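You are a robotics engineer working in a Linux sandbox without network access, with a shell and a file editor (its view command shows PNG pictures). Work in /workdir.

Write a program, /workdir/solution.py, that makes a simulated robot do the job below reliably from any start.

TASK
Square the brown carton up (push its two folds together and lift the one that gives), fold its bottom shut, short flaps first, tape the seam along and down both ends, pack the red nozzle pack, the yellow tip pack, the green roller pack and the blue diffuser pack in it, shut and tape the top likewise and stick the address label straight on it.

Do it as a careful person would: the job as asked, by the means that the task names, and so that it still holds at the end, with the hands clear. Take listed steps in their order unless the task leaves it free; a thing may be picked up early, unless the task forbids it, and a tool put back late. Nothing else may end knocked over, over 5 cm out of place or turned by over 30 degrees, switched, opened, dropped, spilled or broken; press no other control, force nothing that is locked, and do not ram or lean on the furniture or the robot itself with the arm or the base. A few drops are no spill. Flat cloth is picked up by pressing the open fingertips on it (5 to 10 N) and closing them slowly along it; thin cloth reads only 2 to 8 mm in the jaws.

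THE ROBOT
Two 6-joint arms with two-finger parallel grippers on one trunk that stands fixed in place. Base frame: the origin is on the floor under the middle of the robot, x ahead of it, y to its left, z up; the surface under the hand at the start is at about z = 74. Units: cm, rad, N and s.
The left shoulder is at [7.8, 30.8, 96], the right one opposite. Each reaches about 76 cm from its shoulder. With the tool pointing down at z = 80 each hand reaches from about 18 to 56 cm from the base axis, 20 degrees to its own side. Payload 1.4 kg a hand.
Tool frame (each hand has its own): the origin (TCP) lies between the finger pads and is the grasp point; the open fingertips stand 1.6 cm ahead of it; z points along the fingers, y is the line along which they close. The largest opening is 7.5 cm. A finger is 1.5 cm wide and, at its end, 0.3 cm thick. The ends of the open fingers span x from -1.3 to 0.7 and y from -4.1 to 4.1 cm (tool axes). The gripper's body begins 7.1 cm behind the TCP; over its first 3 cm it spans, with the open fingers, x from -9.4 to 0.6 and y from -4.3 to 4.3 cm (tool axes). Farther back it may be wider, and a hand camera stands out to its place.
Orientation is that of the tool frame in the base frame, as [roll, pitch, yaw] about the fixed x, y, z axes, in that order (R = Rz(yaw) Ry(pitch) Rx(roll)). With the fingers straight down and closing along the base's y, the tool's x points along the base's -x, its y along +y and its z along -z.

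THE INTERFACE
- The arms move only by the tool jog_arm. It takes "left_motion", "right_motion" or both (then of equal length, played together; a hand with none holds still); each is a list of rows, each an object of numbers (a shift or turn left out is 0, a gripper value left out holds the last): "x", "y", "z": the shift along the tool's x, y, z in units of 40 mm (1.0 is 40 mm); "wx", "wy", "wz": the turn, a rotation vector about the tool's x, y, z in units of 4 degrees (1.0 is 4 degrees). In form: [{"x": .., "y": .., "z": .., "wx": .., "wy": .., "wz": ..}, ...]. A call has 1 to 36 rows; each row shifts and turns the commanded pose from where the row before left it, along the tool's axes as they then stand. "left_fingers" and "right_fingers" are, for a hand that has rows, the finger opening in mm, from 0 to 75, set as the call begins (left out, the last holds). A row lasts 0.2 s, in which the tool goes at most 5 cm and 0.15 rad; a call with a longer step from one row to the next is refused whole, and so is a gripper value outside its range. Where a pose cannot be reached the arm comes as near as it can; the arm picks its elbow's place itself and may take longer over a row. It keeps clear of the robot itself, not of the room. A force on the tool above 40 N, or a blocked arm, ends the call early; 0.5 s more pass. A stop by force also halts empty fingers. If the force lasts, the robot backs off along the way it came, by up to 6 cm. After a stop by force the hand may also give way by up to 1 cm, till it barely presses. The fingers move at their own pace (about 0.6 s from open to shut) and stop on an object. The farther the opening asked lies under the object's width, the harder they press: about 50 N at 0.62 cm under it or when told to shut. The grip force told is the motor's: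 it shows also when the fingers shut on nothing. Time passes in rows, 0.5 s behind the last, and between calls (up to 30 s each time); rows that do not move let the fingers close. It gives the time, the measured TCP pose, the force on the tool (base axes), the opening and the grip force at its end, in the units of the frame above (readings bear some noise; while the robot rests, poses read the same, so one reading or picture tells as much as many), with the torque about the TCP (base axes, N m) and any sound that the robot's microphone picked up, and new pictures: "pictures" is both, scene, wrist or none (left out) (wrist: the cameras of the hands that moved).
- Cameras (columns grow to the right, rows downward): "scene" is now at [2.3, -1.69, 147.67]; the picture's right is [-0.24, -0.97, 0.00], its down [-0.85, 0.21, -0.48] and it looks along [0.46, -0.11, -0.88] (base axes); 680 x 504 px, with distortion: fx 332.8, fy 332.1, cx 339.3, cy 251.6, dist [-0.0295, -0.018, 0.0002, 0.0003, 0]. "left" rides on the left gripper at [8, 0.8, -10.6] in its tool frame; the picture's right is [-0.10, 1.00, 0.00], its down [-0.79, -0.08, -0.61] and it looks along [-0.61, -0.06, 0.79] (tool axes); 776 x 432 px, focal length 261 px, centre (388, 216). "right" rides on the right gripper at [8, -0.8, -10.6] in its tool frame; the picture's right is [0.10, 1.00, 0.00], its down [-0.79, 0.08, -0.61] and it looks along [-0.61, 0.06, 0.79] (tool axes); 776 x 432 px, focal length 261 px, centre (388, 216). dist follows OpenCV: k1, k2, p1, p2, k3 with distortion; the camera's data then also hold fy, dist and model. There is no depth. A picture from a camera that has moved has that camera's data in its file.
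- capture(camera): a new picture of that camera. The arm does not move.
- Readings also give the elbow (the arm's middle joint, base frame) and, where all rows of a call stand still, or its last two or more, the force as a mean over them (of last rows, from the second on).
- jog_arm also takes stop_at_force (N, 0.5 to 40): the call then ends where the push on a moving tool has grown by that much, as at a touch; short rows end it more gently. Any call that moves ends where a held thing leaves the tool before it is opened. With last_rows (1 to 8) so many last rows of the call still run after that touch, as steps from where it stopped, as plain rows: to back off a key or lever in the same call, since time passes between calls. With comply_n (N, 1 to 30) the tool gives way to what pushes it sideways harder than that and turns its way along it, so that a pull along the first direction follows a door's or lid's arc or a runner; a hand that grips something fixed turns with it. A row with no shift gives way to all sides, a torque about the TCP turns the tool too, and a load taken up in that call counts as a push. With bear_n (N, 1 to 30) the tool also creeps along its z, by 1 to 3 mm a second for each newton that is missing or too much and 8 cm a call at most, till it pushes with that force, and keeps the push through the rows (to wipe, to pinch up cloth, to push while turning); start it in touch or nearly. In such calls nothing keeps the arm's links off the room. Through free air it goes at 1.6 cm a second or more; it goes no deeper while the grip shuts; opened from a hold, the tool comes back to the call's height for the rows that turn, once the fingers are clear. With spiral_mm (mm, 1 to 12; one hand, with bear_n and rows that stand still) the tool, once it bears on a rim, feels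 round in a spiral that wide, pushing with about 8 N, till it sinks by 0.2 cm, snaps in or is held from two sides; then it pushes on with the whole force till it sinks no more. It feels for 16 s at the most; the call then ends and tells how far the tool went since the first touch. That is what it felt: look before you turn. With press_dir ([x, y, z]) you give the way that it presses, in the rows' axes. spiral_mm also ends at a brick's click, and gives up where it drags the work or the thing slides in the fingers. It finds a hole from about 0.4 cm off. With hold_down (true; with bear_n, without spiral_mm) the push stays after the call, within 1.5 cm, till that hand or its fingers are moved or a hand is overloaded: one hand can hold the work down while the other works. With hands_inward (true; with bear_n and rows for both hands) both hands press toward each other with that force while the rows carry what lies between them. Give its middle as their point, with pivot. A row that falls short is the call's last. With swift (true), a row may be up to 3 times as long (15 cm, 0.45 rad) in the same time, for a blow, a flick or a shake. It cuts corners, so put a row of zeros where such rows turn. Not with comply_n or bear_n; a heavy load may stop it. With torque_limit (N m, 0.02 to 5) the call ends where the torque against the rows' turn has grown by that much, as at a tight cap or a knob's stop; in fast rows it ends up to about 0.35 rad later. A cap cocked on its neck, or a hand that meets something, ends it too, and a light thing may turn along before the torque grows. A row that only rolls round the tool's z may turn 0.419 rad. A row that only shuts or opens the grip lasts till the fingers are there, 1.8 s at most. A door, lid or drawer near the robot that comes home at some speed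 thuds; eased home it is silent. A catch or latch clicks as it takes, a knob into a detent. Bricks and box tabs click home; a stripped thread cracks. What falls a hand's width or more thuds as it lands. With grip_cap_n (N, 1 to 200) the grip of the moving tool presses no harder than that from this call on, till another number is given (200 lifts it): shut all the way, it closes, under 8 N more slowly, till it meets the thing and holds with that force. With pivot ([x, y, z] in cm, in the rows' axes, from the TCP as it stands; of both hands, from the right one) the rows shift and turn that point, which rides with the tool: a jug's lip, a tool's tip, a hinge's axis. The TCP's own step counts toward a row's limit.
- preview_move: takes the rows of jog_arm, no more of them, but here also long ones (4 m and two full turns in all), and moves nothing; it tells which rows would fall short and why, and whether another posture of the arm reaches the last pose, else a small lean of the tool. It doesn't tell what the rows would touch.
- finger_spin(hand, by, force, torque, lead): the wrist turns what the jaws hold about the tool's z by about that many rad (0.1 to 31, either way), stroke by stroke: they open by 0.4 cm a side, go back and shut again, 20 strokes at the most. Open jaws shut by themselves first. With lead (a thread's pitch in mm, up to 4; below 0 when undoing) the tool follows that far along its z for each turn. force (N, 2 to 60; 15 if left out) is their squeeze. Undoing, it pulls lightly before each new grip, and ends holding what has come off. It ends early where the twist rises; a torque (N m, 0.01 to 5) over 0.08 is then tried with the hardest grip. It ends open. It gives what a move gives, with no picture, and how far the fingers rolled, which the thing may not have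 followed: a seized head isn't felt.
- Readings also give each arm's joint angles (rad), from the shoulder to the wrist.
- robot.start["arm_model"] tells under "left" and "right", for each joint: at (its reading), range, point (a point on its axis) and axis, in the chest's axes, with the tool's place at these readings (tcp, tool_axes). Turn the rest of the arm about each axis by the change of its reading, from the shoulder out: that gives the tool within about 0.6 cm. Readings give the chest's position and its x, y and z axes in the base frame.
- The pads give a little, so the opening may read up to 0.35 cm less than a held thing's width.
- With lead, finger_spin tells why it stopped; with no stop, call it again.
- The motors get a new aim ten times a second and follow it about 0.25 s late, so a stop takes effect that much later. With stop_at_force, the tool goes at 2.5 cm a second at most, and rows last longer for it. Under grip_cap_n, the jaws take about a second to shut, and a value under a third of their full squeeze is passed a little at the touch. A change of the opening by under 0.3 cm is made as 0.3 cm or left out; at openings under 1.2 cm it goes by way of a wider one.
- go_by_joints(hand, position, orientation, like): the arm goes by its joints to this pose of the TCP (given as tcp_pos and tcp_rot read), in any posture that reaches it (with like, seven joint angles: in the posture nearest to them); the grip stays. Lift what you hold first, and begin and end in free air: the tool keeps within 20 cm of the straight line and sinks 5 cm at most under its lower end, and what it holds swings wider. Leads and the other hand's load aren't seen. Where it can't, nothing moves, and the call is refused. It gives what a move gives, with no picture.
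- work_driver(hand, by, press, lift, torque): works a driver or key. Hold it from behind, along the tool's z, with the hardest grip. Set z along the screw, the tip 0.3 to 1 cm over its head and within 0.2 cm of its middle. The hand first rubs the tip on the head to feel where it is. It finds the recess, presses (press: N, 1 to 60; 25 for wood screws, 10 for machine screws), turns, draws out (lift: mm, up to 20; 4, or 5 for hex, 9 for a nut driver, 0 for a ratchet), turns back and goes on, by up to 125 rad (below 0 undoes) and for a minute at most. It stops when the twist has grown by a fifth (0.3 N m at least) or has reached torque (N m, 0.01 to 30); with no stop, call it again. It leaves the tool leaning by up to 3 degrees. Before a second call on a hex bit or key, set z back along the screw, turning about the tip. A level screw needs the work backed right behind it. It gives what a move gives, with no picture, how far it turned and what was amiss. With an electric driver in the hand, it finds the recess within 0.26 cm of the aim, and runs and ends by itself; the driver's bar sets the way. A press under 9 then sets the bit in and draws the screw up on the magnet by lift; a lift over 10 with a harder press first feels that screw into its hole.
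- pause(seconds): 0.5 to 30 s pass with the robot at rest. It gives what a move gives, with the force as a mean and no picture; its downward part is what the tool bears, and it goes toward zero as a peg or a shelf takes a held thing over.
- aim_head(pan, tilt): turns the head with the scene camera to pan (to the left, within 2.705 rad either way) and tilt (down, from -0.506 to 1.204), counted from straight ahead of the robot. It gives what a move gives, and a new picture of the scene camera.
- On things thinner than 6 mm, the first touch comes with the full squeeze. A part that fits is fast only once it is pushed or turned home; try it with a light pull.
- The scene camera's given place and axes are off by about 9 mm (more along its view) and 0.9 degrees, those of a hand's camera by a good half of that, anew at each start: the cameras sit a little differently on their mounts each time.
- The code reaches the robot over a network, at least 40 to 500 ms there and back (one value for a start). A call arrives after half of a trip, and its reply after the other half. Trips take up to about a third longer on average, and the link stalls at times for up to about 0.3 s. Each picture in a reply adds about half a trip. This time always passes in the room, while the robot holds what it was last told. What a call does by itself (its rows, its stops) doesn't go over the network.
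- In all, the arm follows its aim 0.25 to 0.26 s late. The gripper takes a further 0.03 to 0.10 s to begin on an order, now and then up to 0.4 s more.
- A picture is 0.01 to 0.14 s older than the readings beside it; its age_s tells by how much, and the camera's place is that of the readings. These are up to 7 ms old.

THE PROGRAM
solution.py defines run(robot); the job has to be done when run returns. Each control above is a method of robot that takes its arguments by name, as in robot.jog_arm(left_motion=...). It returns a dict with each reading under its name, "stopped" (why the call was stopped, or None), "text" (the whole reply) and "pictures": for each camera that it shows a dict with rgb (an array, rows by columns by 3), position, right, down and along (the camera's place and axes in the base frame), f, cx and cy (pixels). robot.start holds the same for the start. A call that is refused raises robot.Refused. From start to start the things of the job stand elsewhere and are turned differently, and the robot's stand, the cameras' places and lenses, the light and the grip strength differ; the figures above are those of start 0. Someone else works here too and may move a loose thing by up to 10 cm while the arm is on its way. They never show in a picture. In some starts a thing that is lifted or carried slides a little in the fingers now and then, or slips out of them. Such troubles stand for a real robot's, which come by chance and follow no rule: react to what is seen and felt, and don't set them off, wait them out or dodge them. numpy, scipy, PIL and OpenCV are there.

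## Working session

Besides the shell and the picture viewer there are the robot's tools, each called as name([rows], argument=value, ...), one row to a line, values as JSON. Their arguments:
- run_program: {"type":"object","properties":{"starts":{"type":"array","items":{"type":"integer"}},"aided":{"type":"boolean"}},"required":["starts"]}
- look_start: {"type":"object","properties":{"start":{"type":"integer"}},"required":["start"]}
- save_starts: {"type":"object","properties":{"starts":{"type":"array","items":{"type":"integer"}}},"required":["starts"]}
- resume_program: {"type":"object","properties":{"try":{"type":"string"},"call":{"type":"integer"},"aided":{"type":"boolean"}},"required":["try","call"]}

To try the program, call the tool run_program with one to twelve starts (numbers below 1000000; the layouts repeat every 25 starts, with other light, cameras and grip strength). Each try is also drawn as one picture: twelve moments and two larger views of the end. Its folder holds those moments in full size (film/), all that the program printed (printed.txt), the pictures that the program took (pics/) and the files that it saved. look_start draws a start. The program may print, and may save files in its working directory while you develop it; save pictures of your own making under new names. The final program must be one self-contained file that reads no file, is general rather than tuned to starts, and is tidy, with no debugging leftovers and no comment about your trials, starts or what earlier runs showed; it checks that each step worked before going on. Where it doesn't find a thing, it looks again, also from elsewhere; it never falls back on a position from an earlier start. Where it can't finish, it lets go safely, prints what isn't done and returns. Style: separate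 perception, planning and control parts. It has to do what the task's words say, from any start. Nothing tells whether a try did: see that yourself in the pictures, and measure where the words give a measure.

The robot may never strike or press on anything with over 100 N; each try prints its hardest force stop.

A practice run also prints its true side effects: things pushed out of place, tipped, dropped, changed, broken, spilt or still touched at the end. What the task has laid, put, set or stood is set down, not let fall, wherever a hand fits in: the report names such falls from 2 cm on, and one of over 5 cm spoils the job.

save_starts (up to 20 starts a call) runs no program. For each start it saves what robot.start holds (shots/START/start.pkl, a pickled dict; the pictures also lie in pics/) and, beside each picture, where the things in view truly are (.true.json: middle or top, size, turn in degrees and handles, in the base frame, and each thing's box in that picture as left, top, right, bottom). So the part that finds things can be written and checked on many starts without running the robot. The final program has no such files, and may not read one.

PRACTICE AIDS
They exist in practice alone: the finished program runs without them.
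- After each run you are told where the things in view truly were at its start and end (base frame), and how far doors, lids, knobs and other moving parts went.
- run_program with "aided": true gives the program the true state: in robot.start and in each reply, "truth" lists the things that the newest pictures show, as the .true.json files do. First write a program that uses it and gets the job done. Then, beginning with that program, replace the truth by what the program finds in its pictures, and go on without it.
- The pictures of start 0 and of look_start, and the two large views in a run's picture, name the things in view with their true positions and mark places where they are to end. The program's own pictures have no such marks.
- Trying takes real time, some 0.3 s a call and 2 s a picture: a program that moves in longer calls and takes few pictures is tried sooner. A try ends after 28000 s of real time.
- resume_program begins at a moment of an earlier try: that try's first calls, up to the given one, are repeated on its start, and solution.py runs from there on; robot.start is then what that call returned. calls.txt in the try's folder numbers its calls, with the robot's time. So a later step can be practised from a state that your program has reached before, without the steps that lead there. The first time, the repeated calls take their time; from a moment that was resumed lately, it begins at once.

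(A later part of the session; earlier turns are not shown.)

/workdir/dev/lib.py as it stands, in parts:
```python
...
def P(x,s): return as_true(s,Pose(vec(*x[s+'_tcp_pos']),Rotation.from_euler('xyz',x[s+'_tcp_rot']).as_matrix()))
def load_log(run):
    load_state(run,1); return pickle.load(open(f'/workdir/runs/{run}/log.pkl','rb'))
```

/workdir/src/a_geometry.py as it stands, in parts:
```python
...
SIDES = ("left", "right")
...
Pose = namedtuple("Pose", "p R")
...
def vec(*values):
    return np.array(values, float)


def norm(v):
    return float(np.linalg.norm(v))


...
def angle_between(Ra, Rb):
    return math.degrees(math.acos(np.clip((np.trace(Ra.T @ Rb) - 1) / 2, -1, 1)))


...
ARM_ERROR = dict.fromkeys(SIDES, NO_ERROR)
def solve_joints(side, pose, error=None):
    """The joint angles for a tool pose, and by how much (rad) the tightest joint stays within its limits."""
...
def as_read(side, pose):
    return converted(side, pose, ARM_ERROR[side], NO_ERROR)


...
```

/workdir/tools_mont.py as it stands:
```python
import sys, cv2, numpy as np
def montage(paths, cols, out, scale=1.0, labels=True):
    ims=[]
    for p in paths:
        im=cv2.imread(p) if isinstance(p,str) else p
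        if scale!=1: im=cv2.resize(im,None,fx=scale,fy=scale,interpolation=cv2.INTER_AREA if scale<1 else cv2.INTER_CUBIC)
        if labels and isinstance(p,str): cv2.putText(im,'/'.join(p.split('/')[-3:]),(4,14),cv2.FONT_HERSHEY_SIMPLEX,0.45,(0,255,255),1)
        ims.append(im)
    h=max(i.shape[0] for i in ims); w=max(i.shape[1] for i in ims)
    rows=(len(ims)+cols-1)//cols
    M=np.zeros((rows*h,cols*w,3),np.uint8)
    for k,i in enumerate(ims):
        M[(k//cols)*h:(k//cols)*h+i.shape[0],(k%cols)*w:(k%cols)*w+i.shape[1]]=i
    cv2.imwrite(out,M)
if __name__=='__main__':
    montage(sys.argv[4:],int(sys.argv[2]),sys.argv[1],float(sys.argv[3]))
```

```bash
cd /workdir; sed -n 186,196p runs/115_start24/trace.txt | cut -c1-260; echo; sed -n 604,614p runs/115_start24/trace.txt | cut -c1-260; tail -22 runs/115_start24/trace.txt | cut -c1-200; sed -n 480,600p src/e_job.py
```

```text
    find_carton  [42.9 -9.2 66.8 93.5 91.6 -1.5  0.6] misfit 0.03 seen 0.90
#142 408 move<fold_flap<fold_long_flaps<fold L[44.9 -2.3 98. ] F[3 2 4] g0.0 R[38.9 -18.1 90.3] F[-2 -4 0] g7.4 | C=[39.2 -16.6 86.6],-23,t90 | bB=25
#143 409 move<fold_flap<fold_long_flaps<fold L[44. -3.8 97. ] F[1 4 3] g0.0 R[38.9 -18.1 90.3] F[-2 -4 0] g7.4 | bB=40
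#144 410 move<fold_flap<fold_long_flaps<fold L[43.6 -4.3 96.5] F[3 3 6] g0.0 R[38.9 -18.1 90.2] F[-2 -3 0] g7.4 | bB=46
#145 412 move<fold_flap<fold_long_flaps<fold L[43.3 -5.1 95.2] F[3 1 5] g0.0 R[38.9 -18.1 90.2] F[0 -3 0] g7.4 | bB=64
#146 413 move<fold_flap<fold_long_flaps<fold L[43.2 -5.4 93.8] F[0 3 6] g0.0 R[38.8 -18.1 90.1] F[0 -4 0] g7.4 | bB=80
#147 416 move<fold_flap<fold_long_flaps<fold L[44.1 -7.1 94.8] F[1 0 0] g0.0 R[38.8 -18.3 90. ] F[0 0 0] g7.4 STOPPED stopped in row 5 (left hand): the arm was blocked; the commanded pose is now the measured one | bB=73
#148 417 anchor<move<fold_flap<fold_long_flaps | C=[39.6 -16.8 86.6],-23,t90 | bB=67
#149 418 anchor<move<fold_flap<fold_long_flaps
TROUBLE a move was stopped: stopped in row 5 (left hand): the arm was blocked; the commanded pose is now the measured one @ send < <genexpr>
#150 419 move<free_hands<fold L[44.8 -7.1 95.7] F[-1 1 -1] g0.0 R[38.8 -18.4 90. ] F[-3 1 0] g7.4

#473 1201 move<go<roll<tape_seam R[32.5 -4.5 103.6] F[1 -1 -2] g2.2 HEARD rip, rip | gun=[35.6 -7.1 100.1],-28,t90
#474 1203 move<go<roll<tape_seam R[28.4 -2.2 102.1] F[2 -2 3] g2.2 HEARD rip | gun=[31.9 -5.1 99.3],-28,t90
#475 1205 move<go<roll<tape_seam R[25.4 -0.5 100.4] F[1 -2 0] g2.2 | gun=[29.3 -3.6 98.3],-28,t90
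#476 1209 move<travel<tape_seam<tape L[47. -11.4 88.6] F[-2 1 0] g0.0
#477 1211 move<tape_seam<tape L[47.5 -11.5 85.9] F[1 0 8] g0.0
#478 1213 move<tape_seam<tape L[47.5 -11.6 85.7] F[0 0 12] g0.0
#479 1214 move<tape_seam<tape L[47.8 -12.1 86.4] F[4 -1 1] g0.0 STOPPED stopped in row 2 (left hand): the arm was blocked (hand on something outside); the commanded pose is now the measured one
#480 1216 anchor<move<tape_seam<tape
TROUBLE a move was stopped: stopped in row 2 (left hand): the arm was blocked (hand on something outside); the commanded pose is now the measured one @ send < <genexpr>
#481 1217 move<free_hands L[47.9 -12.2 86.3] F[-5 2 0] g0.0 R[25.7 -0.6 101.5] F[1 -1 -5] g2.2 | gun=[29.5 -3.5 99.4],-27,t90
#482 1219 move<free_hands L[48.8 -6.1 90.9] F[-7 2 -1] g0.0
#592 1470 move<squeeze_along<shift_box<stick_label L[35.5 -10.5 81. ] F[3 -4 -2] g0.0 R[49.8 -38.2 83.1] F[2 -2 -1] g0.0
#593 1470 picture<scene<find<see_carton PIC
    find_carton  [ 43.4 -24.1  30. ] misfit 0.03 seen 0.71
#594 1478 move<travel<stick_label L[57. 2.7 82.3] F[-2 2 0] g0.0 R[20.3 -50.2 99.1] F[2 -2 1] g0.0
#595 1480 move<travel<stick_label L[57.8 3.7 82.1] F[-2 2 0] g0.0 R[20.4 -50.2 99.1] F[0 0 1] g0.0
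#596 1481 move<settle<stick_label L[57.9 3.7 82.1] F[-2 1 1] g3.0
#597 1481 picture<scene<stick_label PIC
    find_label  [65.7  9.4 39. ] misfit 0.01 seen 0.99
#598 1483 move<stick_label L[61.3 6.7 82. ] F[-5 3 1] g3.0
#599 1485 move<grip<stick_label L[61.4 6.7 82.6] F[-2 0 0] g0.0 | label=[65.7 9.4 82.2],-52,t2
#600 1489 move<stick_label L[55.2 1.8 88.4] F[1 0 -2] g0.0 | label=[59. 4.3 85.5],-54,t34
#601 1493 move<travel<stick_label L[41.1 -19. 92.2] F[1 0 0] g0.0 | label=[42.8 -23.5 88.7],-152,t38
#602 1495 move<stick_label L[41.4 -19.9 89.9] F[-1 2 1] g0.0 | label=[43.1 -25. 87.2],-153,t27
#603 1496 move<stick_label L[41.4 -19.7 88.3] F[0 0 1] g0.0 | label=[43.1 -25. 86.5],-153,t19
#604 1497 move<stick_label L[41.1 -19.4 86.4] F[0 0 0] g0.0 | label=[42.8 -24.8 85.5],-153,t8
#605 1501 move<travel<stick_label R[45.2 -27.6 90.7] F[-5 0 0] g0.0
#606 1503 move<stick_label R[43.9 -27.7 86.2] F[-3 -1 0] g0.0
#607 1504 move<stick_label L[41. -19.4 86.3] F[-1 1 -1] g1.5 | label=[42.8 -24.6 85.1],-150,t2
#608 1507 move<stick_label L[37.6 -13.3 87.7] F[3 -3 -3] g1.5 | label=[42.8 -24.6 84.5],-150,t0
REFUSED move<travel<park<stick_label the controller broke the call off; the robot may have moved
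#609 1513 move<free_hands L[46.4 12.7 93.1] F[0 0 2] g0.0 R[44.6 -27.9 87.8] F[2 0 0] g0.0
REFUSED move<travel<park<free_hands the controller broke the call off; the robot may have moved
                return
        raise Trouble("the short flaps do not stay down")

    def spread_long_flaps(self, top):
        """Bends the long flaps a little outward, since one that leans inward catches the short flaps."""
        ways = expect(plan_spreading(self.bench.carton, top, self.bench.blocks("carton")), "the long flaps cannot be spread")
        self.approach({side: way[0] for side, way in ways.items()})
        self.arms.move({side: way[1:] for side, way in ways.items()})
        self.arms.pause(3.0)
        self.arms.move({side: way[-3::-1] for side, way in ways.items()}, step=1.6)

    def tuck_short_flaps(self, top):
        """Leads a fingertip along the arc of each short flap, a little ahead of the angle that is felt and the harder the more
        the flap lags, and holds it there till the crease has set. Returns the angles that were reached."""
        arms, box = self.arms, self.bench.carton

        def hands(angles, efforts=0.0, back=0.0):
            return {flap.side: tucking_pose(box, top, flap, angle, effort, back) for flap, angle, effort in zip(SHORT_FLAPS, np.broadcast_to(angles, 2), np.broadcast_to(efforts, 2))}

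        def felt():
            return np.array([flap_angle(box, top, flap, arms.point(flap.side)) for flap in SHORT_FLAPS])

        self.approach(hands(0, back=FLAP_STAND_OFF))
        angles, efforts, along = np.full(2, 15.0), np.ones(2), box.R @ LEFT
        arms.move(together([hands(0, back=3.0), hands(0, 0.6), hands(angles, efforts)]), step=0.9)
        box = shifted(box, along * np.mean([(arms.point(side) - spot(pose, *TIP)) @ along for side, pose in hands(angles).items()]))
        deep_moves = 0
        for _ in range(16):
            efforts = np.clip(efforts * np.where(felt() < angles - 11.0, 1.25, 0.8), 1.0, np.where(felt() > TUCKED_ENOUGH, 1.3, 3.1))
            angles = np.minimum(np.clip(felt(), 8.0, felt().min() + 20.0) + 21.0, TUCKED)
            arms.move(hands(angles, efforts), step=0.8)
            deep_moves += felt().min() > TUCKED_ENOUGH
            if deep_moves == 3:
                arms.pause(15.0)
                break
        reached = felt()
        away = [hands(np.minimum(reached, angle)) for angle in np.arange(TUCKED - 18.0, 25.0, -20.0)]
        arms.move(together(away + [hands(np.minimum(reached, 15.0), back=FLAP_STAND_OFF)]), step=1.6, turn=5.0)
        return reached

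    def fold_long_flaps(self, top):
        """Folds the long flaps in turn. The far one can be seen well, and is folded again if it springs back far."""
        for least in (48.0, 45.0, 40.0, 30.0, 30.0, 30.0):
            if self.unfolded:
                far = len(self.unfolded) == len(LONG_FLAPS)
                self.shift_for_taping(top, 3.5, 11.0, -np.inf)
                felt = self.fold_flap(top, *LONG_FLAPS[::1 if far else -1])
                seen = self.see_carton(standing_form(top, len(FLAPS) - 1))[len(SHORT_FLAPS)]
                if (seen > least if far else felt):
                    self.unfolded.pop(0)
        expect(not self.unfolded, "a long flap does not stay down")
        self.bench.form = standing_form(top, len(FLAPS))

    def fold_flap(self, top, flap, opposite):
        """Folds one flap flat, pushing the harder the more the fingertip lags, while the other hand braces the box.
        Returns whether the fingertip was felt to end on the flat flap."""
        arms, push, slid = self.arms, 0.0, 0.0
        hands = functools.partial(single_fold, self.bench.carton, top, flap, opposite)
        self.approach(hands(SINGLE_FOLD[0]), {each.side: each.opening for each in (flap, opposite)})
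        arms.move(together([hands(step) for step in SINGLE_FOLD[1:3]]), step=0.9)
        for step in SINGLE_FOLD[3:]:
            for _ in range(4):
                arms.move(hands(step, push, slid), step=0.9)
                (inside, above), (braced, _) = (from_hinge(self.bench.carton, top, each, arms.point(each.side)) for each in (flap, opposite))
                slid = float(np.clip(-0.5 - braced, -2.5, 2.5))
                lag = step[0] + slid - inside
                push = float(np.clip(push + 1.3 * lag / flap.force, -0.7, 1.0))
                if lag < 1.1:
                    break
            push *= 0.7
        folded = 3.0 < inside - slid < 6.7 and -1.5 < above < 3.0
        if folded:
            arms.pause(6.0)
        arms.move(together([hands((*step[:3], 0.0, 0.0), 0.0, slid) for step in SINGLE_FOLD[-2::-1]]), step=1.6, turn=5.0, fingers=dict.fromkeys(SIDES, 0.0))
        return folded

    # --- The tape ---

    def see_gun(self):
        found = self.eyes.find({"gun": lambda view: find_gun(view, self.bench.table)})
        self.bench.gun = on_table(*expect(found, "the tape gun is not found")["gun"])

    def reach_for_gun(self, over, opening):
        """Brings the open right hand over the gun, and makes sure that the gun has stayed where it was."""
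        bench = self.bench
        self.arms.travel({"left": PARKED["left"], "right": over}, bench.blocks())
        self.arms.settle({"right": over}, {"right": opening})
        view = self.eyes.scene()
        fit = fit_outline(view, view.evidence("gun"), gun_shape, [(*bench.gun.p[:2], yaw_of(bench.gun.R))], (0.5, 0.5, 3.0))
        expect(fit.misfit < 0.25 and alike(on_table(*fit.values), bench.gun, 2.0, 15.0), "the tape gun has moved")

    def tow_gun(self, frames, tow):
        arms = self.arms
        self.reach_for_gun(towing_pose(frames[0], tow, HOVER), 6.0)
        arms.move({"right": arms.lagging("right", towing_pose(frames[0], tow))}, step=1.2)
        arms.grip("right", 0.0)
        held = abs(arms.opening("right") - 2.6) < 0.8
        if held:
            arms.move({"right": [towing_pose(frame, tow) for frame in frames]}, step=1.0)
            arms.settle({"right": towing_pose(frames[-1], tow)}, tolerance=0.5)
            self.bench.gun = frames[-1]
        arms.move({"right": arms.pose("right")})
        arms.grip("right", 5.0)
        arms.move({"right": shifted(arms.aim["right"], UP * HOVER)}, step=1.6)
        expect(held, "the gun's handle is not in the jaws")
        self.park()
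        self.see_gun()

    def take_gun(self):
        arms, bench = self.arms, self.bench
        for _ in range(3):
            if gun_fitness(bench.gun, bench.blocks("gun")) < 0.02:
                self.tow_gun(*expect(plan_tow_ready(bench.gun, bench.blocks("gun"), bench.table), "the tape gun is out of reach"))
        self.reach_for_gun(gun_grasp_pose(bench.gun, 7.0), 6.0)
        arms.move({"right": arms.lagging("right", gun_grasp_pose(bench.gun))}, step=1.4)
        arms.grip("right", 0.0)
        if abs(arms.opening("right") - 2.6) > 0.6:
            arms.grip("right", 6.0)
            arms.move({"right": gun_grasp_pose(bench.gun, 7.0)}, step=1.5)
            raise Trouble("the gun's handle is not in the jaws")
        self.gun_rest, bench.gun, arms.load["right"] = bench.gun, None, GUN_IN_HAND
```

```bash
cd /workdir/dev; cat > t_blk.py <<'E'
from lib import *
for run,n0 in (('115_start9',508),('115_start9',420),('115_start9',106),('115_start20',442)):
    L=load_log(run)
    print(run,np.degrees(ARM_ERROR['left'][:6]),ARM_ERROR['left'][6:])
    for n,name,chain,reply,aim in L:
        if n0-3<=n<=n0 and 'left_tcp_pos' in reply:
            p=P(reply,'left'); a=aim['left'] if isinstance(aim,dict) else None
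            print(n,name,chain,'pos',p.p,'q',np.array(reply['left_joint angles']),'F',reply['left_contact_force'])
            if a is not None:
                a=Pose(np.array(a[0]),np.array(a[1])); print('     aim',a.p,'lag',norm(a.p-p.p),angle_between(a.R,p.R),solve_joints('left',a))
            if reply.get('stopped'): print('    ',reply['stopped'])
E
python3 t_blk.py
```

```text
115_start9 [ 0.11  0.19 -0.09 -3.98  0.52  1.86] [-1.67  0.19  0.13]
505 jog_arm move<go<roll<tape_seam pos [42.89 38.66 97.81] q [-0.5   0.51  0.    1.33  1.53  0.62 -1.85] F [-0.5, -0.8, 0.2]
     aim [42.81 38.44 97.88] lag 0.24140041032591572 0.43809263025687556 (array([-0.5 ,  0.5 ,  1.34,  1.52,  0.62, -1.85]), np.float64(0.011999999999998456))
506 jog_arm move<travel<tape_seam<tape pos [ 46.35 -16.19  88.54] q [ 0.69  1.    0.    0.97  0.44  0.85 -0.6 ] F [-7.8, 5.1, 0.0]
     aim [42.81 38.44 97.88] lag 55.53458277159995 20.45796693843123 (array([-0.5 ,  0.5 ,  1.34,  1.52,  0.62, -1.85]), np.float64(0.011999999999998456))
507 jog_arm move<tape_seam<tape pos [ 46.29 -16.62  85.68] q [ 0.7   1.03  0.    1.02  0.35  0.87 -0.6 ] F [-2.9, 2.0, 7.2]
     aim [ 46.14 -16.69  88.3 ] lag 2.625714602055783 0.6432157861928638 (array([ 0.7 ,  1.01,  0.96,  0.44,  0.85, -0.6 ]), 0.2777265981008193)
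508 jog_arm move<tape_seam<tape pos [ 46.53 -17.03  86.18] q [ 0.7   1.03  0.    1.03  0.31  0.85 -0.59] F [1.0, -1.4, -0.2]
     aim [ 44.36 -14.35  80.04] lag 7.042920314514259 12.045277098984492 (array([ 0.7 ,  1.09,  1.05,  0.43,  0.9 , -0.6 ]), 0.3465513585886401)
     stopped in row 4 (left hand): the arm was blocked (hand on something outside); the commanded pose is now the measured one
115_start9 [ 0.11  0.19 -0.09 -3.98  0.52  1.86] [-1.67  0.19  0.13]
417 jog_arm move<fold_flap<fold_long_flaps<fold pos [ 43.86 -10.81  89.02] q [ 0.91  0.68  0.    1.52  0.29  1.69 -1.31] F [3.0, 5.7, 4.4]
     aim [ 41.22 -11.71  87.39] lag 3.23330364905525 5.929933988950966 (array([ 0.94,  0.67,  1.55,  0.31,  1.62, -1.31]), np.float64(0.7474913175212168))
418 jog_arm move<fold_flap<fold_long_flaps<fold pos [ 43.6  -11.35  87.98] q [ 0.89  0.67  0.    1.58  0.2   1.59 -1.33] F [4.9, 1.5, 4.0]
     aim [ 40.21 -12.2   86.13] lag 3.9452669368294995 6.253683099637515 (array([ 0.95,  0.69,  1.55,  0.31,  1.59, -1.3 ]), np.float64(0.7585989148244623))
419 jog_arm move<fold_flap<fold_long_flaps<fold pos [ 43.43 -11.71  86.57] q [ 0.86  0.67  0.    1.64  0.1   1.44 -1.35] F [2.7, 0.7, 6.8]
     aim [ 39.31 -11.8   84.12] lag 4.792289078582763 9.160976495357797 (array([ 0.93,  0.69,  1.61,  0.27,  1.49, -1.31]), np.float64(0.7471552612953698))
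420 jog_arm move<fold_flap<fold_long_flaps<fold pos [ 44.58 -12.31  87.13] q [ 0.79  0.68  0.    1.68 -0.04  1.25 -1.4 ] F [0.3, 1.0, 0.9]
     aim [ 38.83 -10.93  81.76] lag 7.982994942364502 15.956603230556519 (array([ 0.88,  0.7 ,  1.68,  0.2 ,  1.35, -1.33]), np.float64(0.7241559620982145))
     stopped in row 5 (left hand): the arm was blocked; the commanded pose is now the measured one
115_start9 [ 0.11  0.19 -0.09 -3.98  0.52  1.86] [-1.67  0.19  0.13]
103 jog_arm move<settle<approach<make_room pos [ 48.71 -18.08  80.31] q [0.74 1.12 0.   1.1  0.2  1.49 1.46] F [-1.6, 0.6, -0.3]
     aim [ 48.55 -18.05  80.24] lag 0.17794348005040658 0.11485007041996352 (array([0.74, 1.12, 1.12, 0.19, 1.49, 1.47]), 0.40669897842624714)
105 jog_arm move<drag<make_room<square_up pos [ 48.17 -17.32  75.97] q [0.74 1.2  0.   1.1  0.18 1.5  1.46] F [-1.5, 3.4, 9.8]
     aim [ 48.55 -18.05  80.24] lag 4.355673732130486 3.145846097176764 (array([0.74, 1.12, 1.12, 0.19, 1.49, 1.47]), 0.40669897842624714)
106 jog_arm move<drag<make_room<square_up pos [ 43.1  -12.45  76.33] q [ 0.73  0.95  0.    1.7  -0.25  1.48  1.47] F [0.9, -0.2, 0.8]
     aim [ 45.44 -14.56  69.83] lag 7.225634909685804 13.966786330264773 (array([0.74, 1.26, 1.15, 0.24, 1.52, 1.44]), 0.43321214727922275)
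     stopped in row 11 (left hand): the arm was blocked; the commanded pose is now the measured one
115_start20 [-0.59  0.1  -0.25 -5.01 -0.41 -1.3 ] [-2.14 -0.05  0.14]
439 jog_arm move<travel<tape_seam<tape pos [ 47.15 -11.24  88.55] q [ 0.59  1.06  0.    0.83  0.78  0.68 -0.87] F [-8.1, 4.1, -0.6]
     aim [43.33 38.72 97.83] lag 50.95275990060337 30.67769949814377 (array([-0.48,  0.52,  1.31,  1.52,  0.63, -1.8 ]), np.float64(0.01200000000000001))
440 jog_arm move<tape_seam<tape pos [ 47.71 -11.35  85.82] q [ 0.59  1.08  0.    0.9   0.67  0.69 -0.87] F [1.5, -0.1, 7.4]
     aim [ 47.37 -11.59  88.3 ] lag 2.510262390485591 1.5179453312136164 (array([ 0.59,  1.08,  0.78,  0.8 ,  0.69, -0.87]), 0.1551055223662079)
441 jog_arm move<tape_seam<tape pos [ 47.81 -11.62  85.54] q [ 0.59  1.09  0.    0.89  0.67  0.7  -0.87] F [-4.4, 1.8, 12.0]
     aim [46.1  -9.7  80.79] lag 5.400991830391397 9.85607233341891 (array([ 0.59,  1.15,  0.89,  0.76,  0.75, -0.87]), 0.220945933662709)
442 jog_arm move<tape_seam<tape pos [ 48.12 -12.21  86.33] q [ 0.59  1.08  0.    0.9   0.61  0.67 -0.87] F [3.4, -1.6, 0.2]
     aim [44.9  -8.1  77.63] lag 10.143499002535583 19.06390085070694 (array([ 0.59,  1.19,  0.91,  0.8 ,  0.8 , -0.87]), 0.23507088682056457)
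     stopped in row 2 (left hand): the arm was blocked (hand on something outside); the commanded pose is now the measured one
```

```bash
cd /workdir/dev; cat > t_blk.py <<'E'
from lib import *
for run in ['115_start%d'%s for s in (2,13,14,17,19,9,20)]:
    L=load_log(run)
    print(run,np.degrees(ARM_ERROR['left'][:6]),ARM_ERROR['left'][6:],np.degrees(ARM_ERROR['right'][:6]),ARM_ERROR['right'][6:])
    for side in SIDES:
        rows=[]
        for (n,name,chain,reply,aim),nx in zip(L,L[1:]):
            if n<45 or name!='jog_arm' or reply.get('stopped') or nx[0]!=n+1 and 0: continue
            a=nx[4][side]; a=Pose(np.array(a[0]),np.array(a[1])); p=P(reply,side)
            q=np.delete(np.array(reply[side+'_joint angles']),2); qa=solve_joints(side,a)[0]
            rd=Pose(vec(*reply[side+'_tcp_pos']),Rotation.from_euler('xyz',reply[side+'_tcp_rot']).as_matrix()); ar=as_read(side,a)
            rows.append((norm(ar.p-rd.p),norm(ar.p-p.p),angle_between(ar.R,rd.R),angle_between(ar.R,p.R),np.abs(q-qa).max(),n,chain[:30],q-qa))
        for k in (0,1,4):
            r=max(rows,key=lambda r:r[k]); print('  ',side,k,'read lag %.1f true lag %.1f ang %.1f trueang %.1f dq %.2f'%r[:5],r[5:])
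E
python3 t_blk.py; grep -n "HOLD_DOWN_FORCE" ../src/*.py; sed -n 125,175p ../src/e_job.py
```

```text
115_start2 [-0.6   0.41  0.04  3.86 -2.23  1.73] [ 1.66  0.52 -0.43] [ 0.4   0.16 -0.1  -0.98  4.4   3.95] [-0.3   0.97  0.11]
   left 0 read lag 10.3 true lag 8.9 ang 18.2 trueang 14.7 dq 0.15 (251, 'move<go<tape_second_end<tape', array([ 0.  , -0.09, -0.07, -0.12, -0.15, -0.01]))
   left 1 read lag 10.2 true lag 8.9 ang 17.3 trueang 14.7 dq 0.17 (454, 'move<tape_seam<tape', array([ 0.  , -0.11, -0.03, -0.11, -0.17,  0.  ]))
   left 4 read lag 5.7 true lag 7.5 ang 12.9 trueang 12.9 dq 0.17 (395, 'move<fold_flap<fold_long_flaps', array([-0.06,  0.01,  0.  , -0.01,  0.17,  0.01]))
   right 0 read lag 8.1 true lag 7.7 ang 18.6 trueang 21.3 dq 0.27 (395, 'move<fold_flap<fold_long_flaps', array([-0.02, -0.01,  0.03,  0.27,  0.13,  0.01]))
   right 1 read lag 8.1 true lag 7.7 ang 18.6 trueang 21.3 dq 0.27 (395, 'move<fold_flap<fold_long_flaps', array([-0.02, -0.01,  0.03,  0.27,  0.13,  0.01]))
   right 4 read lag 8.1 true lag 7.7 ang 18.6 trueang 21.3 dq 0.27 (395, 'move<fold_flap<fold_long_flaps', array([-0.02, -0.01,  0.03,  0.27,  0.13,  0.01]))
115_start13 [ 0.49  0.33  0.56 -0.1   3.32  2.8 ] [ 0.   -0.3   0.49] [-0.23  0.03  0.2   2.72 -0.25 -4.5 ] [ 1.27  0.35 -0.36]
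   left 0 read lag 10.2 true lag 9.5 ang 18.0 trueang 13.5 dq 0.20 (200, 'move<go<tape_seam<tape', array([ 0.  , -0.1 , -0.07, -0.07, -0.2 , -0.  ]))
   left 1 read lag 9.9 true lag 9.9 ang 18.1 trueang 18.9 dq 0.15 (178, 'move<go<tape_seam<tape', array([ 0.  , -0.1 , -0.06, -0.15,  0.04,  0.01]))
   left 4 read lag 10.2 true lag 9.5 ang 18.0 trueang 13.5 dq 0.20 (199, 'move<tape_seam<tape', array([-0.  , -0.1 , -0.07, -0.07, -0.2 , -0.  ]))
   right 0 read lag 7.7 true lag 7.9 ang 17.5 trueang 19.3 dq 0.25 (353, 'move<fold_flap<fold_long_flaps', array([-0.03, -0.  ,  0.03,  0.25,  0.1 ,  0.01]))
   right 1 read lag 7.7 true lag 7.9 ang 17.5 trueang 19.3 dq 0.25 (353, 'move<fold_flap<fold_long_flaps', array([-0.03, -0.  ,  0.03,  0.25,  0.1 ,  0.01]))
   right 4 read lag 7.7 true lag 7.9 ang 17.5 trueang 19.3 dq 0.25 (353, 'move<fold_flap<fold_long_flaps', array([-0.03, -0.  ,  0.03,  0.25,  0.1 ,  0.01]))
115_start14 [-0.14  0.37  0.06  2.17  1.2  -1.34] [ 0.92 -0.27 -0.11] [-0.16 -0.14  0.11  2.39 -1.94  3.43] [ 1.06 -0.62 -0.07]
   left 0 read lag 10.2 true lag 9.3 ang 18.0 trueang 15.9 dq 0.16 (229, 'move<tape_seam<tape', array([ 0.  , -0.09, -0.05, -0.16, -0.07,  0.01]))
   left 1 read lag 10.2 true lag 9.3 ang 18.0 trueang 15.9 dq 0.16 (229, 'move<tape_seam<tape', array([ 0.  , -0.09, -0.05, -0.16, -0.07,  0.01]))
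   left 4 read lag 8.9 true lag 8.3 ang 16.1 trueang 14.3 dq 0.17 (148, 'move<fold_flap<fold_long_flaps', array([-0.01, -0.07, -0.04, -0.17,  0.04, -0.02]))
   right 0 read lag 6.1 true lag 6.3 ang 11.8 trueang 10.7 dq 0.14 (84, 'move<drag<make_room<square_up', array([-0.01, -0.04, -0.03, -0.14,  0.01,  0.03]))
   right 1 read lag 6.1 true lag 6.3 ang 11.8 trueang 10.7 dq 0.14 (84, 'move<drag<make_room<square_up', array([-0.01, -0.04, -0.03, -0.14,  0.01,  0.03]))
   right 4 read lag 4.6 true lag 5.1 ang 10.3 trueang 12.8 dq 0.16 (390, 'move<fold_flap<fold_long_flaps', array([-0.02, -0.01,  0.01,  0.16,  0.08, -0.01]))
115_start17 [-0.2   0.27  0.04  3.64 -0.01 -3.17] [ 1.58  0.02 -0.24] [-0.22  0.06 -0.1   5.78  0.85 -2.8 ] [ 2.53  0.51 -0.4 ]
   left 0 read lag 10.1 true lag 9.1 ang 18.6 trueang 17.2 dq 0.14 (261, 'move<tape_seam<tape', array([ 0.  , -0.09, -0.06, -0.14, -0.13,  0.  ]))
   left 1 read lag 10.1 true lag 9.1 ang 18.6 trueang 17.2 dq 0.14 (261, 'move<tape_seam<tape', array([ 0.  , -0.09, -0.06, -0.14, -0.13,  0.  ]))
   left 4 read lag 9.6 true lag 8.8 ang 15.2 trueang 14.4 dq 0.20 (487, 'move<tape_seam<tape', array([ 0.01, -0.08, -0.09, -0.  , -0.2 ,  0.  ]))
   right 0 read lag 6.1 true lag 5.7 ang 11.6 trueang 6.1 dq 0.14 (117, 'move<drag<make_room<square_up', array([-0.01, -0.03, -0.04, -0.14,  0.  ,  0.03]))
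   right 1 read lag 5.3 true lag 7.4 ang 15.7 trueang 14.3 dq 0.15 (236, 'move<go<tape_first_end<tape', array([-0.03,  0.03,  0.  , -0.11,  0.15, -0.14]))
   right 4 read lag 4.5 true lag 5.1 ang 10.4 trueang 16.0 dq 0.17 (427, 'move<fold_flap<fold_long_flaps', array([-0.02, -0.  ,  0.  ,  0.17,  0.06, -0.  ]))
115_start19 [ 0.39  0.17 -0.33 -1.48  1.36  0.57] [-0.91 -0.08  0.01] [-0.    0.19  0.29 -2.43 -2.97 -2.41] [-0.95 -0.84  0.28]
   left 0 read lag 10.3 true lag 10.3 ang 17.0 trueang 17.5 dq 0.15 (454, 'move<tape_seam<tape', array([-0.  , -0.1 , -0.07, -0.09, -0.15,  0.  ]))
   left 1 read lag 10.3 true lag 10.3 ang 17.0 trueang 17.5 dq 0.15 (454, 'move<tape_seam<tape', array([-0.  , -0.1 , -0.07, -0.09, -0.15,  0.  ]))
   left 4 read lag 6.0 true lag 5.8 ang 12.8 trueang 10.8 dq 0.18 (496, 'move<squeeze_along<shift_box<s', array([ 0.02,  0.01,  0.02,  0.18, -0.05, -0.02]))
   right 0 read lag 6.3 true lag 6.4 ang 10.0 trueang 12.6 dq 0.11 (63, 'move<drag<pull_pack<clear_away', array([ 0.  , -0.03, -0.03, -0.11, -0.01,  0.01]))
   right 1 read lag 6.3 true lag 6.4 ang 10.0 trueang 12.6 dq 0.11 (63, 'move<drag<pull_pack<clear_away', array([ 0.  , -0.03, -0.03, -0.11, -0.01,  0.01]))
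   right 4 read lag 4.8 true lag 4.9 ang 10.1 trueang 7.3 dq 0.16 (393, 'move<fold_flap<fold_long_flaps', array([-0.02, -0.02,  0.01,  0.16,  0.07, -0.01]))
115_start9 [ 0.11  0.19 -0.09 -3.98  0.52  1.86] [-1.67  0.19  0.13] [-0.18 -0.05  0.23 -1.56 -1.46  3.37] [-0.25 -0.57  0.22]
   left 0 read lag 10.2 true lag 10.6 ang 18.7 trueang 20.8 dq 0.13 (260, 'move<tape_seam<tape', array([-0.  , -0.08, -0.09, -0.13, -0.13, -0.  ]))
   left 1 read lag 10.2 true lag 10.6 ang 18.7 trueang 20.8 dq 0.13 (260, 'move<tape_seam<tape', array([-0.  , -0.08, -0.09, -0.13, -0.13, -0.  ]))
   left 4 read lag 6.7 true lag 6.2 ang 14.4 trueang 9.6 dq 0.18 (407, 'move<squeeze_along<shift_box<s', array([ 0.01,  0.02,  0.03,  0.18, -0.06, -0.04]))
   right 0 read lag 10.6 true lag 11.5 ang 9.3 trueang 11.7 dq 0.13 (707, 'move<take_gun<tape', array([-0.  , -0.13, -0.11,  0.09, -0.07,  0.01]))
   right 1 read lag 10.6 true lag 11.5 ang 9.3 trueang 11.7 dq 0.13 (707, 'move<take_gun<tape', array([-0.  , -0.13, -0.11,  0.09, -0.07,  0.01]))
   right 4 read lag 8.9 true lag 9.6 ang 19.5 trueang 17.3 dq 0.32 (729, 'move<go<tape_first_end<tape', array([ 0.02, -0.32,  0.05,  0.07,  0.18, -0.1 ]))
115_start20 [-0.59  0.1  -0.25 -5.01 -0.41 -1.3 ] [-2.14 -0.05  0.14] [0.07 0.1  0.21 0.45 0.96 1.83] [0.56 0.28 0.19]
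   left 0 read lag 10.1 true lag 11.1 ang 18.5 trueang 24.4 dq 0.13 (243, 'move<go<tape_second_end<tape', array([-0.  , -0.09, -0.07, -0.13, -0.12, -0.01]))
   left 1 read lag 10.1 true lag 11.1 ang 18.5 trueang 24.4 dq 0.13 (243, 'move<go<tape_second_end<tape', array([-0.  , -0.09, -0.07, -0.13, -0.12, -0.01]))
   left 4 read lag 6.0 true lag 5.3 ang 12.0 trueang 13.8 dq 0.15 (382, 'move<fold_flap<fold_long_flaps', array([-0.07, -0.  ,  0.01, -0.01,  0.15, -0.01]))
   right 0 read lag 10.1 true lag 10.3 ang 24.0 trueang 23.8 dq 0.28 (675, 'move<go<roll<tape_seam', array([-0.09, -0.06, -0.08,  0.06,  0.28, -0.17]))
   right 1 read lag 10.1 true lag 10.3 ang 24.0 trueang 23.8 dq 0.28 (675, 'move<go<roll<tape_seam', array([-0.09, -0.06, -0.08,  0.06,  0.28, -0.17]))
   right 4 read lag 10.1 true lag 10.3 ang 24.0 trueang 23.8 dq 0.28 (675, 'move<go<roll<tape_seam', array([-0.09, -0.06, -0.08,  0.06,  0.28, -0.17]))
../src/c_poses.py:443:WALL, HOLD_DOWN_FORCE = HALF_LENGTH + ROLLER_RADIUS, 16.0
../src/c_poses.py:554:    pose, pressing = (hold_down_pose(box, top, *hold, force) for force in (0.0, HOLD_DOWN_FORCE))
../src/e_job.py:714:            arms.move({"left": hold(share * HOLD_DOWN_FORCE)})
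    def attempt(self, step, *arguments, tries=4):
        """Runs a step; after trouble the hands come away and everything is looked at afresh for another try."""
        for left in range(tries, 0, -1):
            try:
                return step(*arguments)
            except Trouble:
                if left == 1:
                    raise
            self.free_hands()
            self.see_things()
            self.see_carton()

    # --- Loose things on the table ---

    def drag(self, frames, presses, force):
        """Drags a flat thing along its frames and a little beyond, for what the fingertips lag; they are over it."""
        arms = self.arms
        frames = frames + [between(frames[0], frames[-1], 1 + 1.0 / max(norm(frames[-1].p - frames[0].p), 4.0))]

        def hands(frame, before, offsets):
            poses = {}
            for side, press in presses.items():
                way = spot(frame, *press.point) - spot(before, *press.point)
                poses[side] = press_pose(side, shifted(frame, offsets[side]), press, 0.0, force * (0.35 * way / (norm(way) + 0.1) - UP))
            return poses

        arms.move(hands(frames[0], frames[0], dict.fromkeys(presses, np.zeros(3))))
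        felt = {side: arms.point(side, finger_edge(-press.camera)) - spot(frames[0], *press.point) for side, press in presses.items()}
        arms.move(together([hands(frame, before, felt) for before, frame in zip(frames, frames[1:])]), step=1.3)
        arms.move({side: [arms.pose(side), shifted(arms.pose(side), UP * 4.0)] for side in presses}, step=1.5)

    def see_pack_below(self, side, name):
        pack = self.bench.packs[name]
        fit = find_pack_below(self.eyes.hand(side), name, pack)
        seen = on_table(*fit.values)
        if trusted(fit) and not alike(seen, pack, 2.5, 20.0):
            self.bench.packs[name] = Pack(*seen, pack.size)
        expect(fit.misfit < 0.3 and alike(seen, pack, 2.5, 20.0), f"the {name} pack has moved")
        return seen

    def lay_packs_flat(self):
        """Tips over the packs that have landed on end."""
        bench = self.bench
        for name in [name for name, pack in bench.packs.items() if pack.size[2] > 5.0]:
            plan = plan_tipping(bench.packs[name], bench.blocks(name), bench.table)
            if plan:
                side, (start, end) = plan
                self.arms.travel({other(side): PARKED[other(side)], side: start}, bench.blocks(), keep=1.5)
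                self.arms.settle({side: start})
                self.arms.move({side: [self.arms.lagging(side, pose) for pose in (end, shifted(end, UP * 4.0))]}, step=0.6)
                self.park()
```

```bash
cd /workdir; ls runs/115_start9; grep -n "^ *\(106\|420\|508\)\b" runs/115_start9/calls.txt | cut -c1-600; sed -n 236,326p src/c_poses.py
```

```text
calls.txt
film
film.png
log.pkl
pics
printed.txt
solution.py
states.pkl
trace.txt
106:106 294.3 s jog_arm
420:420 1176.5 s jog_arm
508:508 1387.7 s jog_arm
        frames += [Pose(landed(angle).p - UP * sink, end.R @ rot_y(turn)) for angle, sink in ((turn, 0), (45 + turn / 2, 0.3), (90, 0.3))]
        holds = plan_holds(frames, ROLLING_HOLDS, carton, blocks, 0.03)
        if holds:
            return frames, holds
    return None


# --- The flaps ---

# A flap springs back by two fifths, so the short ones are bent far into the box.
FLAP_STAND_OFF, TUCKED, TUCKED_ENOUGH = 5.2, 148.0, 106.0

# The way of a hand that folds one flap: how far inside and above the hinge its tip is, its pitch and its efforts inward and down.
SINGLE_FOLD = ((-5.7, 6.3, 4, 0.0, 0.0), (-3.2, 4.8, 4, 0.15, 0.0), (0.0, 4.5, 4, 0.7, 0.3), (1.7, 4.1, 5, 0.7, 0.45), (3.3, 3.7, 8, 0.7, 0.6),
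               (4.3, 2.9, 14, 0.55, 0.8), (5.0, 1.6, 22, 0.35, 0.95), (5.3, 0.0, 32, 0.1, 1.3))
BRACING_PITCH = {"left": 45, "right": 58}


def flap_pose(box, top, flap, inside, above, pitch, inward=0.0, down=0.0, lean=1.0):
    """A fingertip at a flap's hinge. At a low pitch the fingers' sloping backs push the flap by its edge."""
    tip = spot(box, *flap.out * (flap.half - inside) + UP * (top + flap.rise + above))
    axes = pointing(pitch, azimuth_of(-flap.out), -INWARD[flap.side] * flap.lean * lean)
    return bearing(flap.side, placing(tip, box.R @ axes), (tip, -flap.force * (inward * box.R @ flap.out + down * UP)))


def tucking_pose(box, top, flap, angle, effort=0.0, back=0.0):
    """The fingertip on a short flap that stands at an angle, or that far back from it."""
    radius, way = np.interp(angle, (90, 130), (5.9, 6.2)), np.interp(angle, (35, 75, 90, 140), (28, 66, 88, 140))
    pitch = np.interp(angle, (0, 15, 35, 60, 90, 130, TUCKED), (9, 14, 21, 34, 38, 24, 20))
    return flap_pose(box, top, flap, radius * sin(angle) - back, radius * cos(angle) + 0.25 * back, pitch,
                     min(effort, 1.5) * cos(way), effort * sin(way), np.interp(angle, (30, 70), (1, 0)))


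def single_fold(box, top, flap, opposite, step, push=0.0, slid=0.0):
    """Both hands' poses at a step of folding one flap, with a further push and the box slid that far, while the other hand
    braces the wall under the opposite flap."""
    inside, above, pitch, inward, down = step
    return {flap.side: flap_pose(box, top, flap, inside + slid, above, pitch, inward + push, down),
            opposite.side: flap_pose(box, top, opposite, -0.8 if inward else -3.8, -2.2, BRACING_PITCH[opposite.side], inward + push, 0.0,
                                     1.4 if opposite.lean > 30 else 1.0)}


def from_hinge(box, top, flap, tip):
    """How far inside and above a flap's hinge a fingertip is."""
    return vec(flap.half - (tip - box.p) @ box.R @ flap.out, tip[2] - TABLE - top - flap.rise)


def flap_angle(box, top, flap, tip):
    """The angle of a flap on which a fingertip lies; zero if that has slid down to the hinge."""
    inside, above = from_hinge(box, top, flap, tip)
    return math.degrees(math.atan2(inside, above)) if math.hypot(inside, above) > 3.0 else 0.0


def tucking_fitness(box, top, blocks):
    return min(fitness(flap.side, [tucking_pose(box, top, flap, 0, 0.0, FLAP_STAND_OFF)] + [tucking_pose(box, top, flap, angle, 1.0) for angle in (0, 45, 90, 130)],
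                       hand_balls(flap.side, 0.0), blocks) for flap in SHORT_FLAPS)


def folding_fitness(box, top, blocks):
    steps = [single_fold(box, top, *pair, step) for pair in (LONG_FLAPS, LONG_FLAPS[::-1]) for step in SINGLE_FOLD[:1] + SINGLE_FOLD[1::3]]
    return min(fitness(flap.side, [step[flap.side] for step in steps], hand_balls(flap.side, flap.opening), blocks) for flap in LONG_FLAPS)


def spreading_way(box, top, side, pitch, lean):
    """A shut hand's poses from above the open box to the inside of a long flap, and bending that outward."""
    def at(out, along, above, force=0.0):
        tip = spot(box, INWARD[side] * out, -INWARD[side] * along, top + above)
        return bearing(side, placing(tip, box.R @ rot_y(-lean) @ pointing(pitch, 90 * INWARD[side])), (tip, box.R @ AHEAD * INWARD[side] * force))
    return [at(4.0, 4.0, 11.0), at(4.0, 4.0, 5.2), at(6.0, 1.5, 5.2), at(7.2, 0.0, 5.2, 2.0), at(9.0, 0.0, 5.0, 5.5)]


def plan_spreading(box, top, blocks):
    """Both hands' ways for bending the long flaps outward, or None."""
    ends = [block_on(shifted(box, box.R @ flap.out * flap.half), (2 * flap.reach, 0.3, top + FLAP)) for flap in SHORT_FLAPS]
    ways = {side: [spreading_way(box, top, side, pitch, lean) for pitch in (25, 35, 45) for lean in range(-20, 31, 10)] for side in SIDES}
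    usable = [[(fitness(side, way, hand_balls(side, 0.0), [*blocks, *ends, *ROBOT_BLOCKS]), way) for way in ways[side]] for side in SIDES]

    def rate(pair):
        (left_margin, left), (right_margin, right) = pair
        apart = min(ball_clearance(*(arm_balls(side, pose, hand_balls(side, 0.0)) for side, pose in zip(SIDES, poses))) for poses in zip(left, right))
        return min(left_margin, right_margin, (apart - 2.5) / 25)

    pair = best_of(list(itertools.product(*usable)), rate, lambda pair: -0.05 * sum(abs(way[0].R[:, 2] @ UP) for _, way in pair) + 0.1)
    return pair and {side: way for side, (_, way) in zip(SIDES, pair)}


def straddle_pose(box, height, force=0.0):
    """The open left hand with one fingertip on each long flap."""
    point = spot(box, 0, 3.0, height)
    return bearing("left", placing(point, box.R @ pointing(40, -90)), (point, -UP * force))
```

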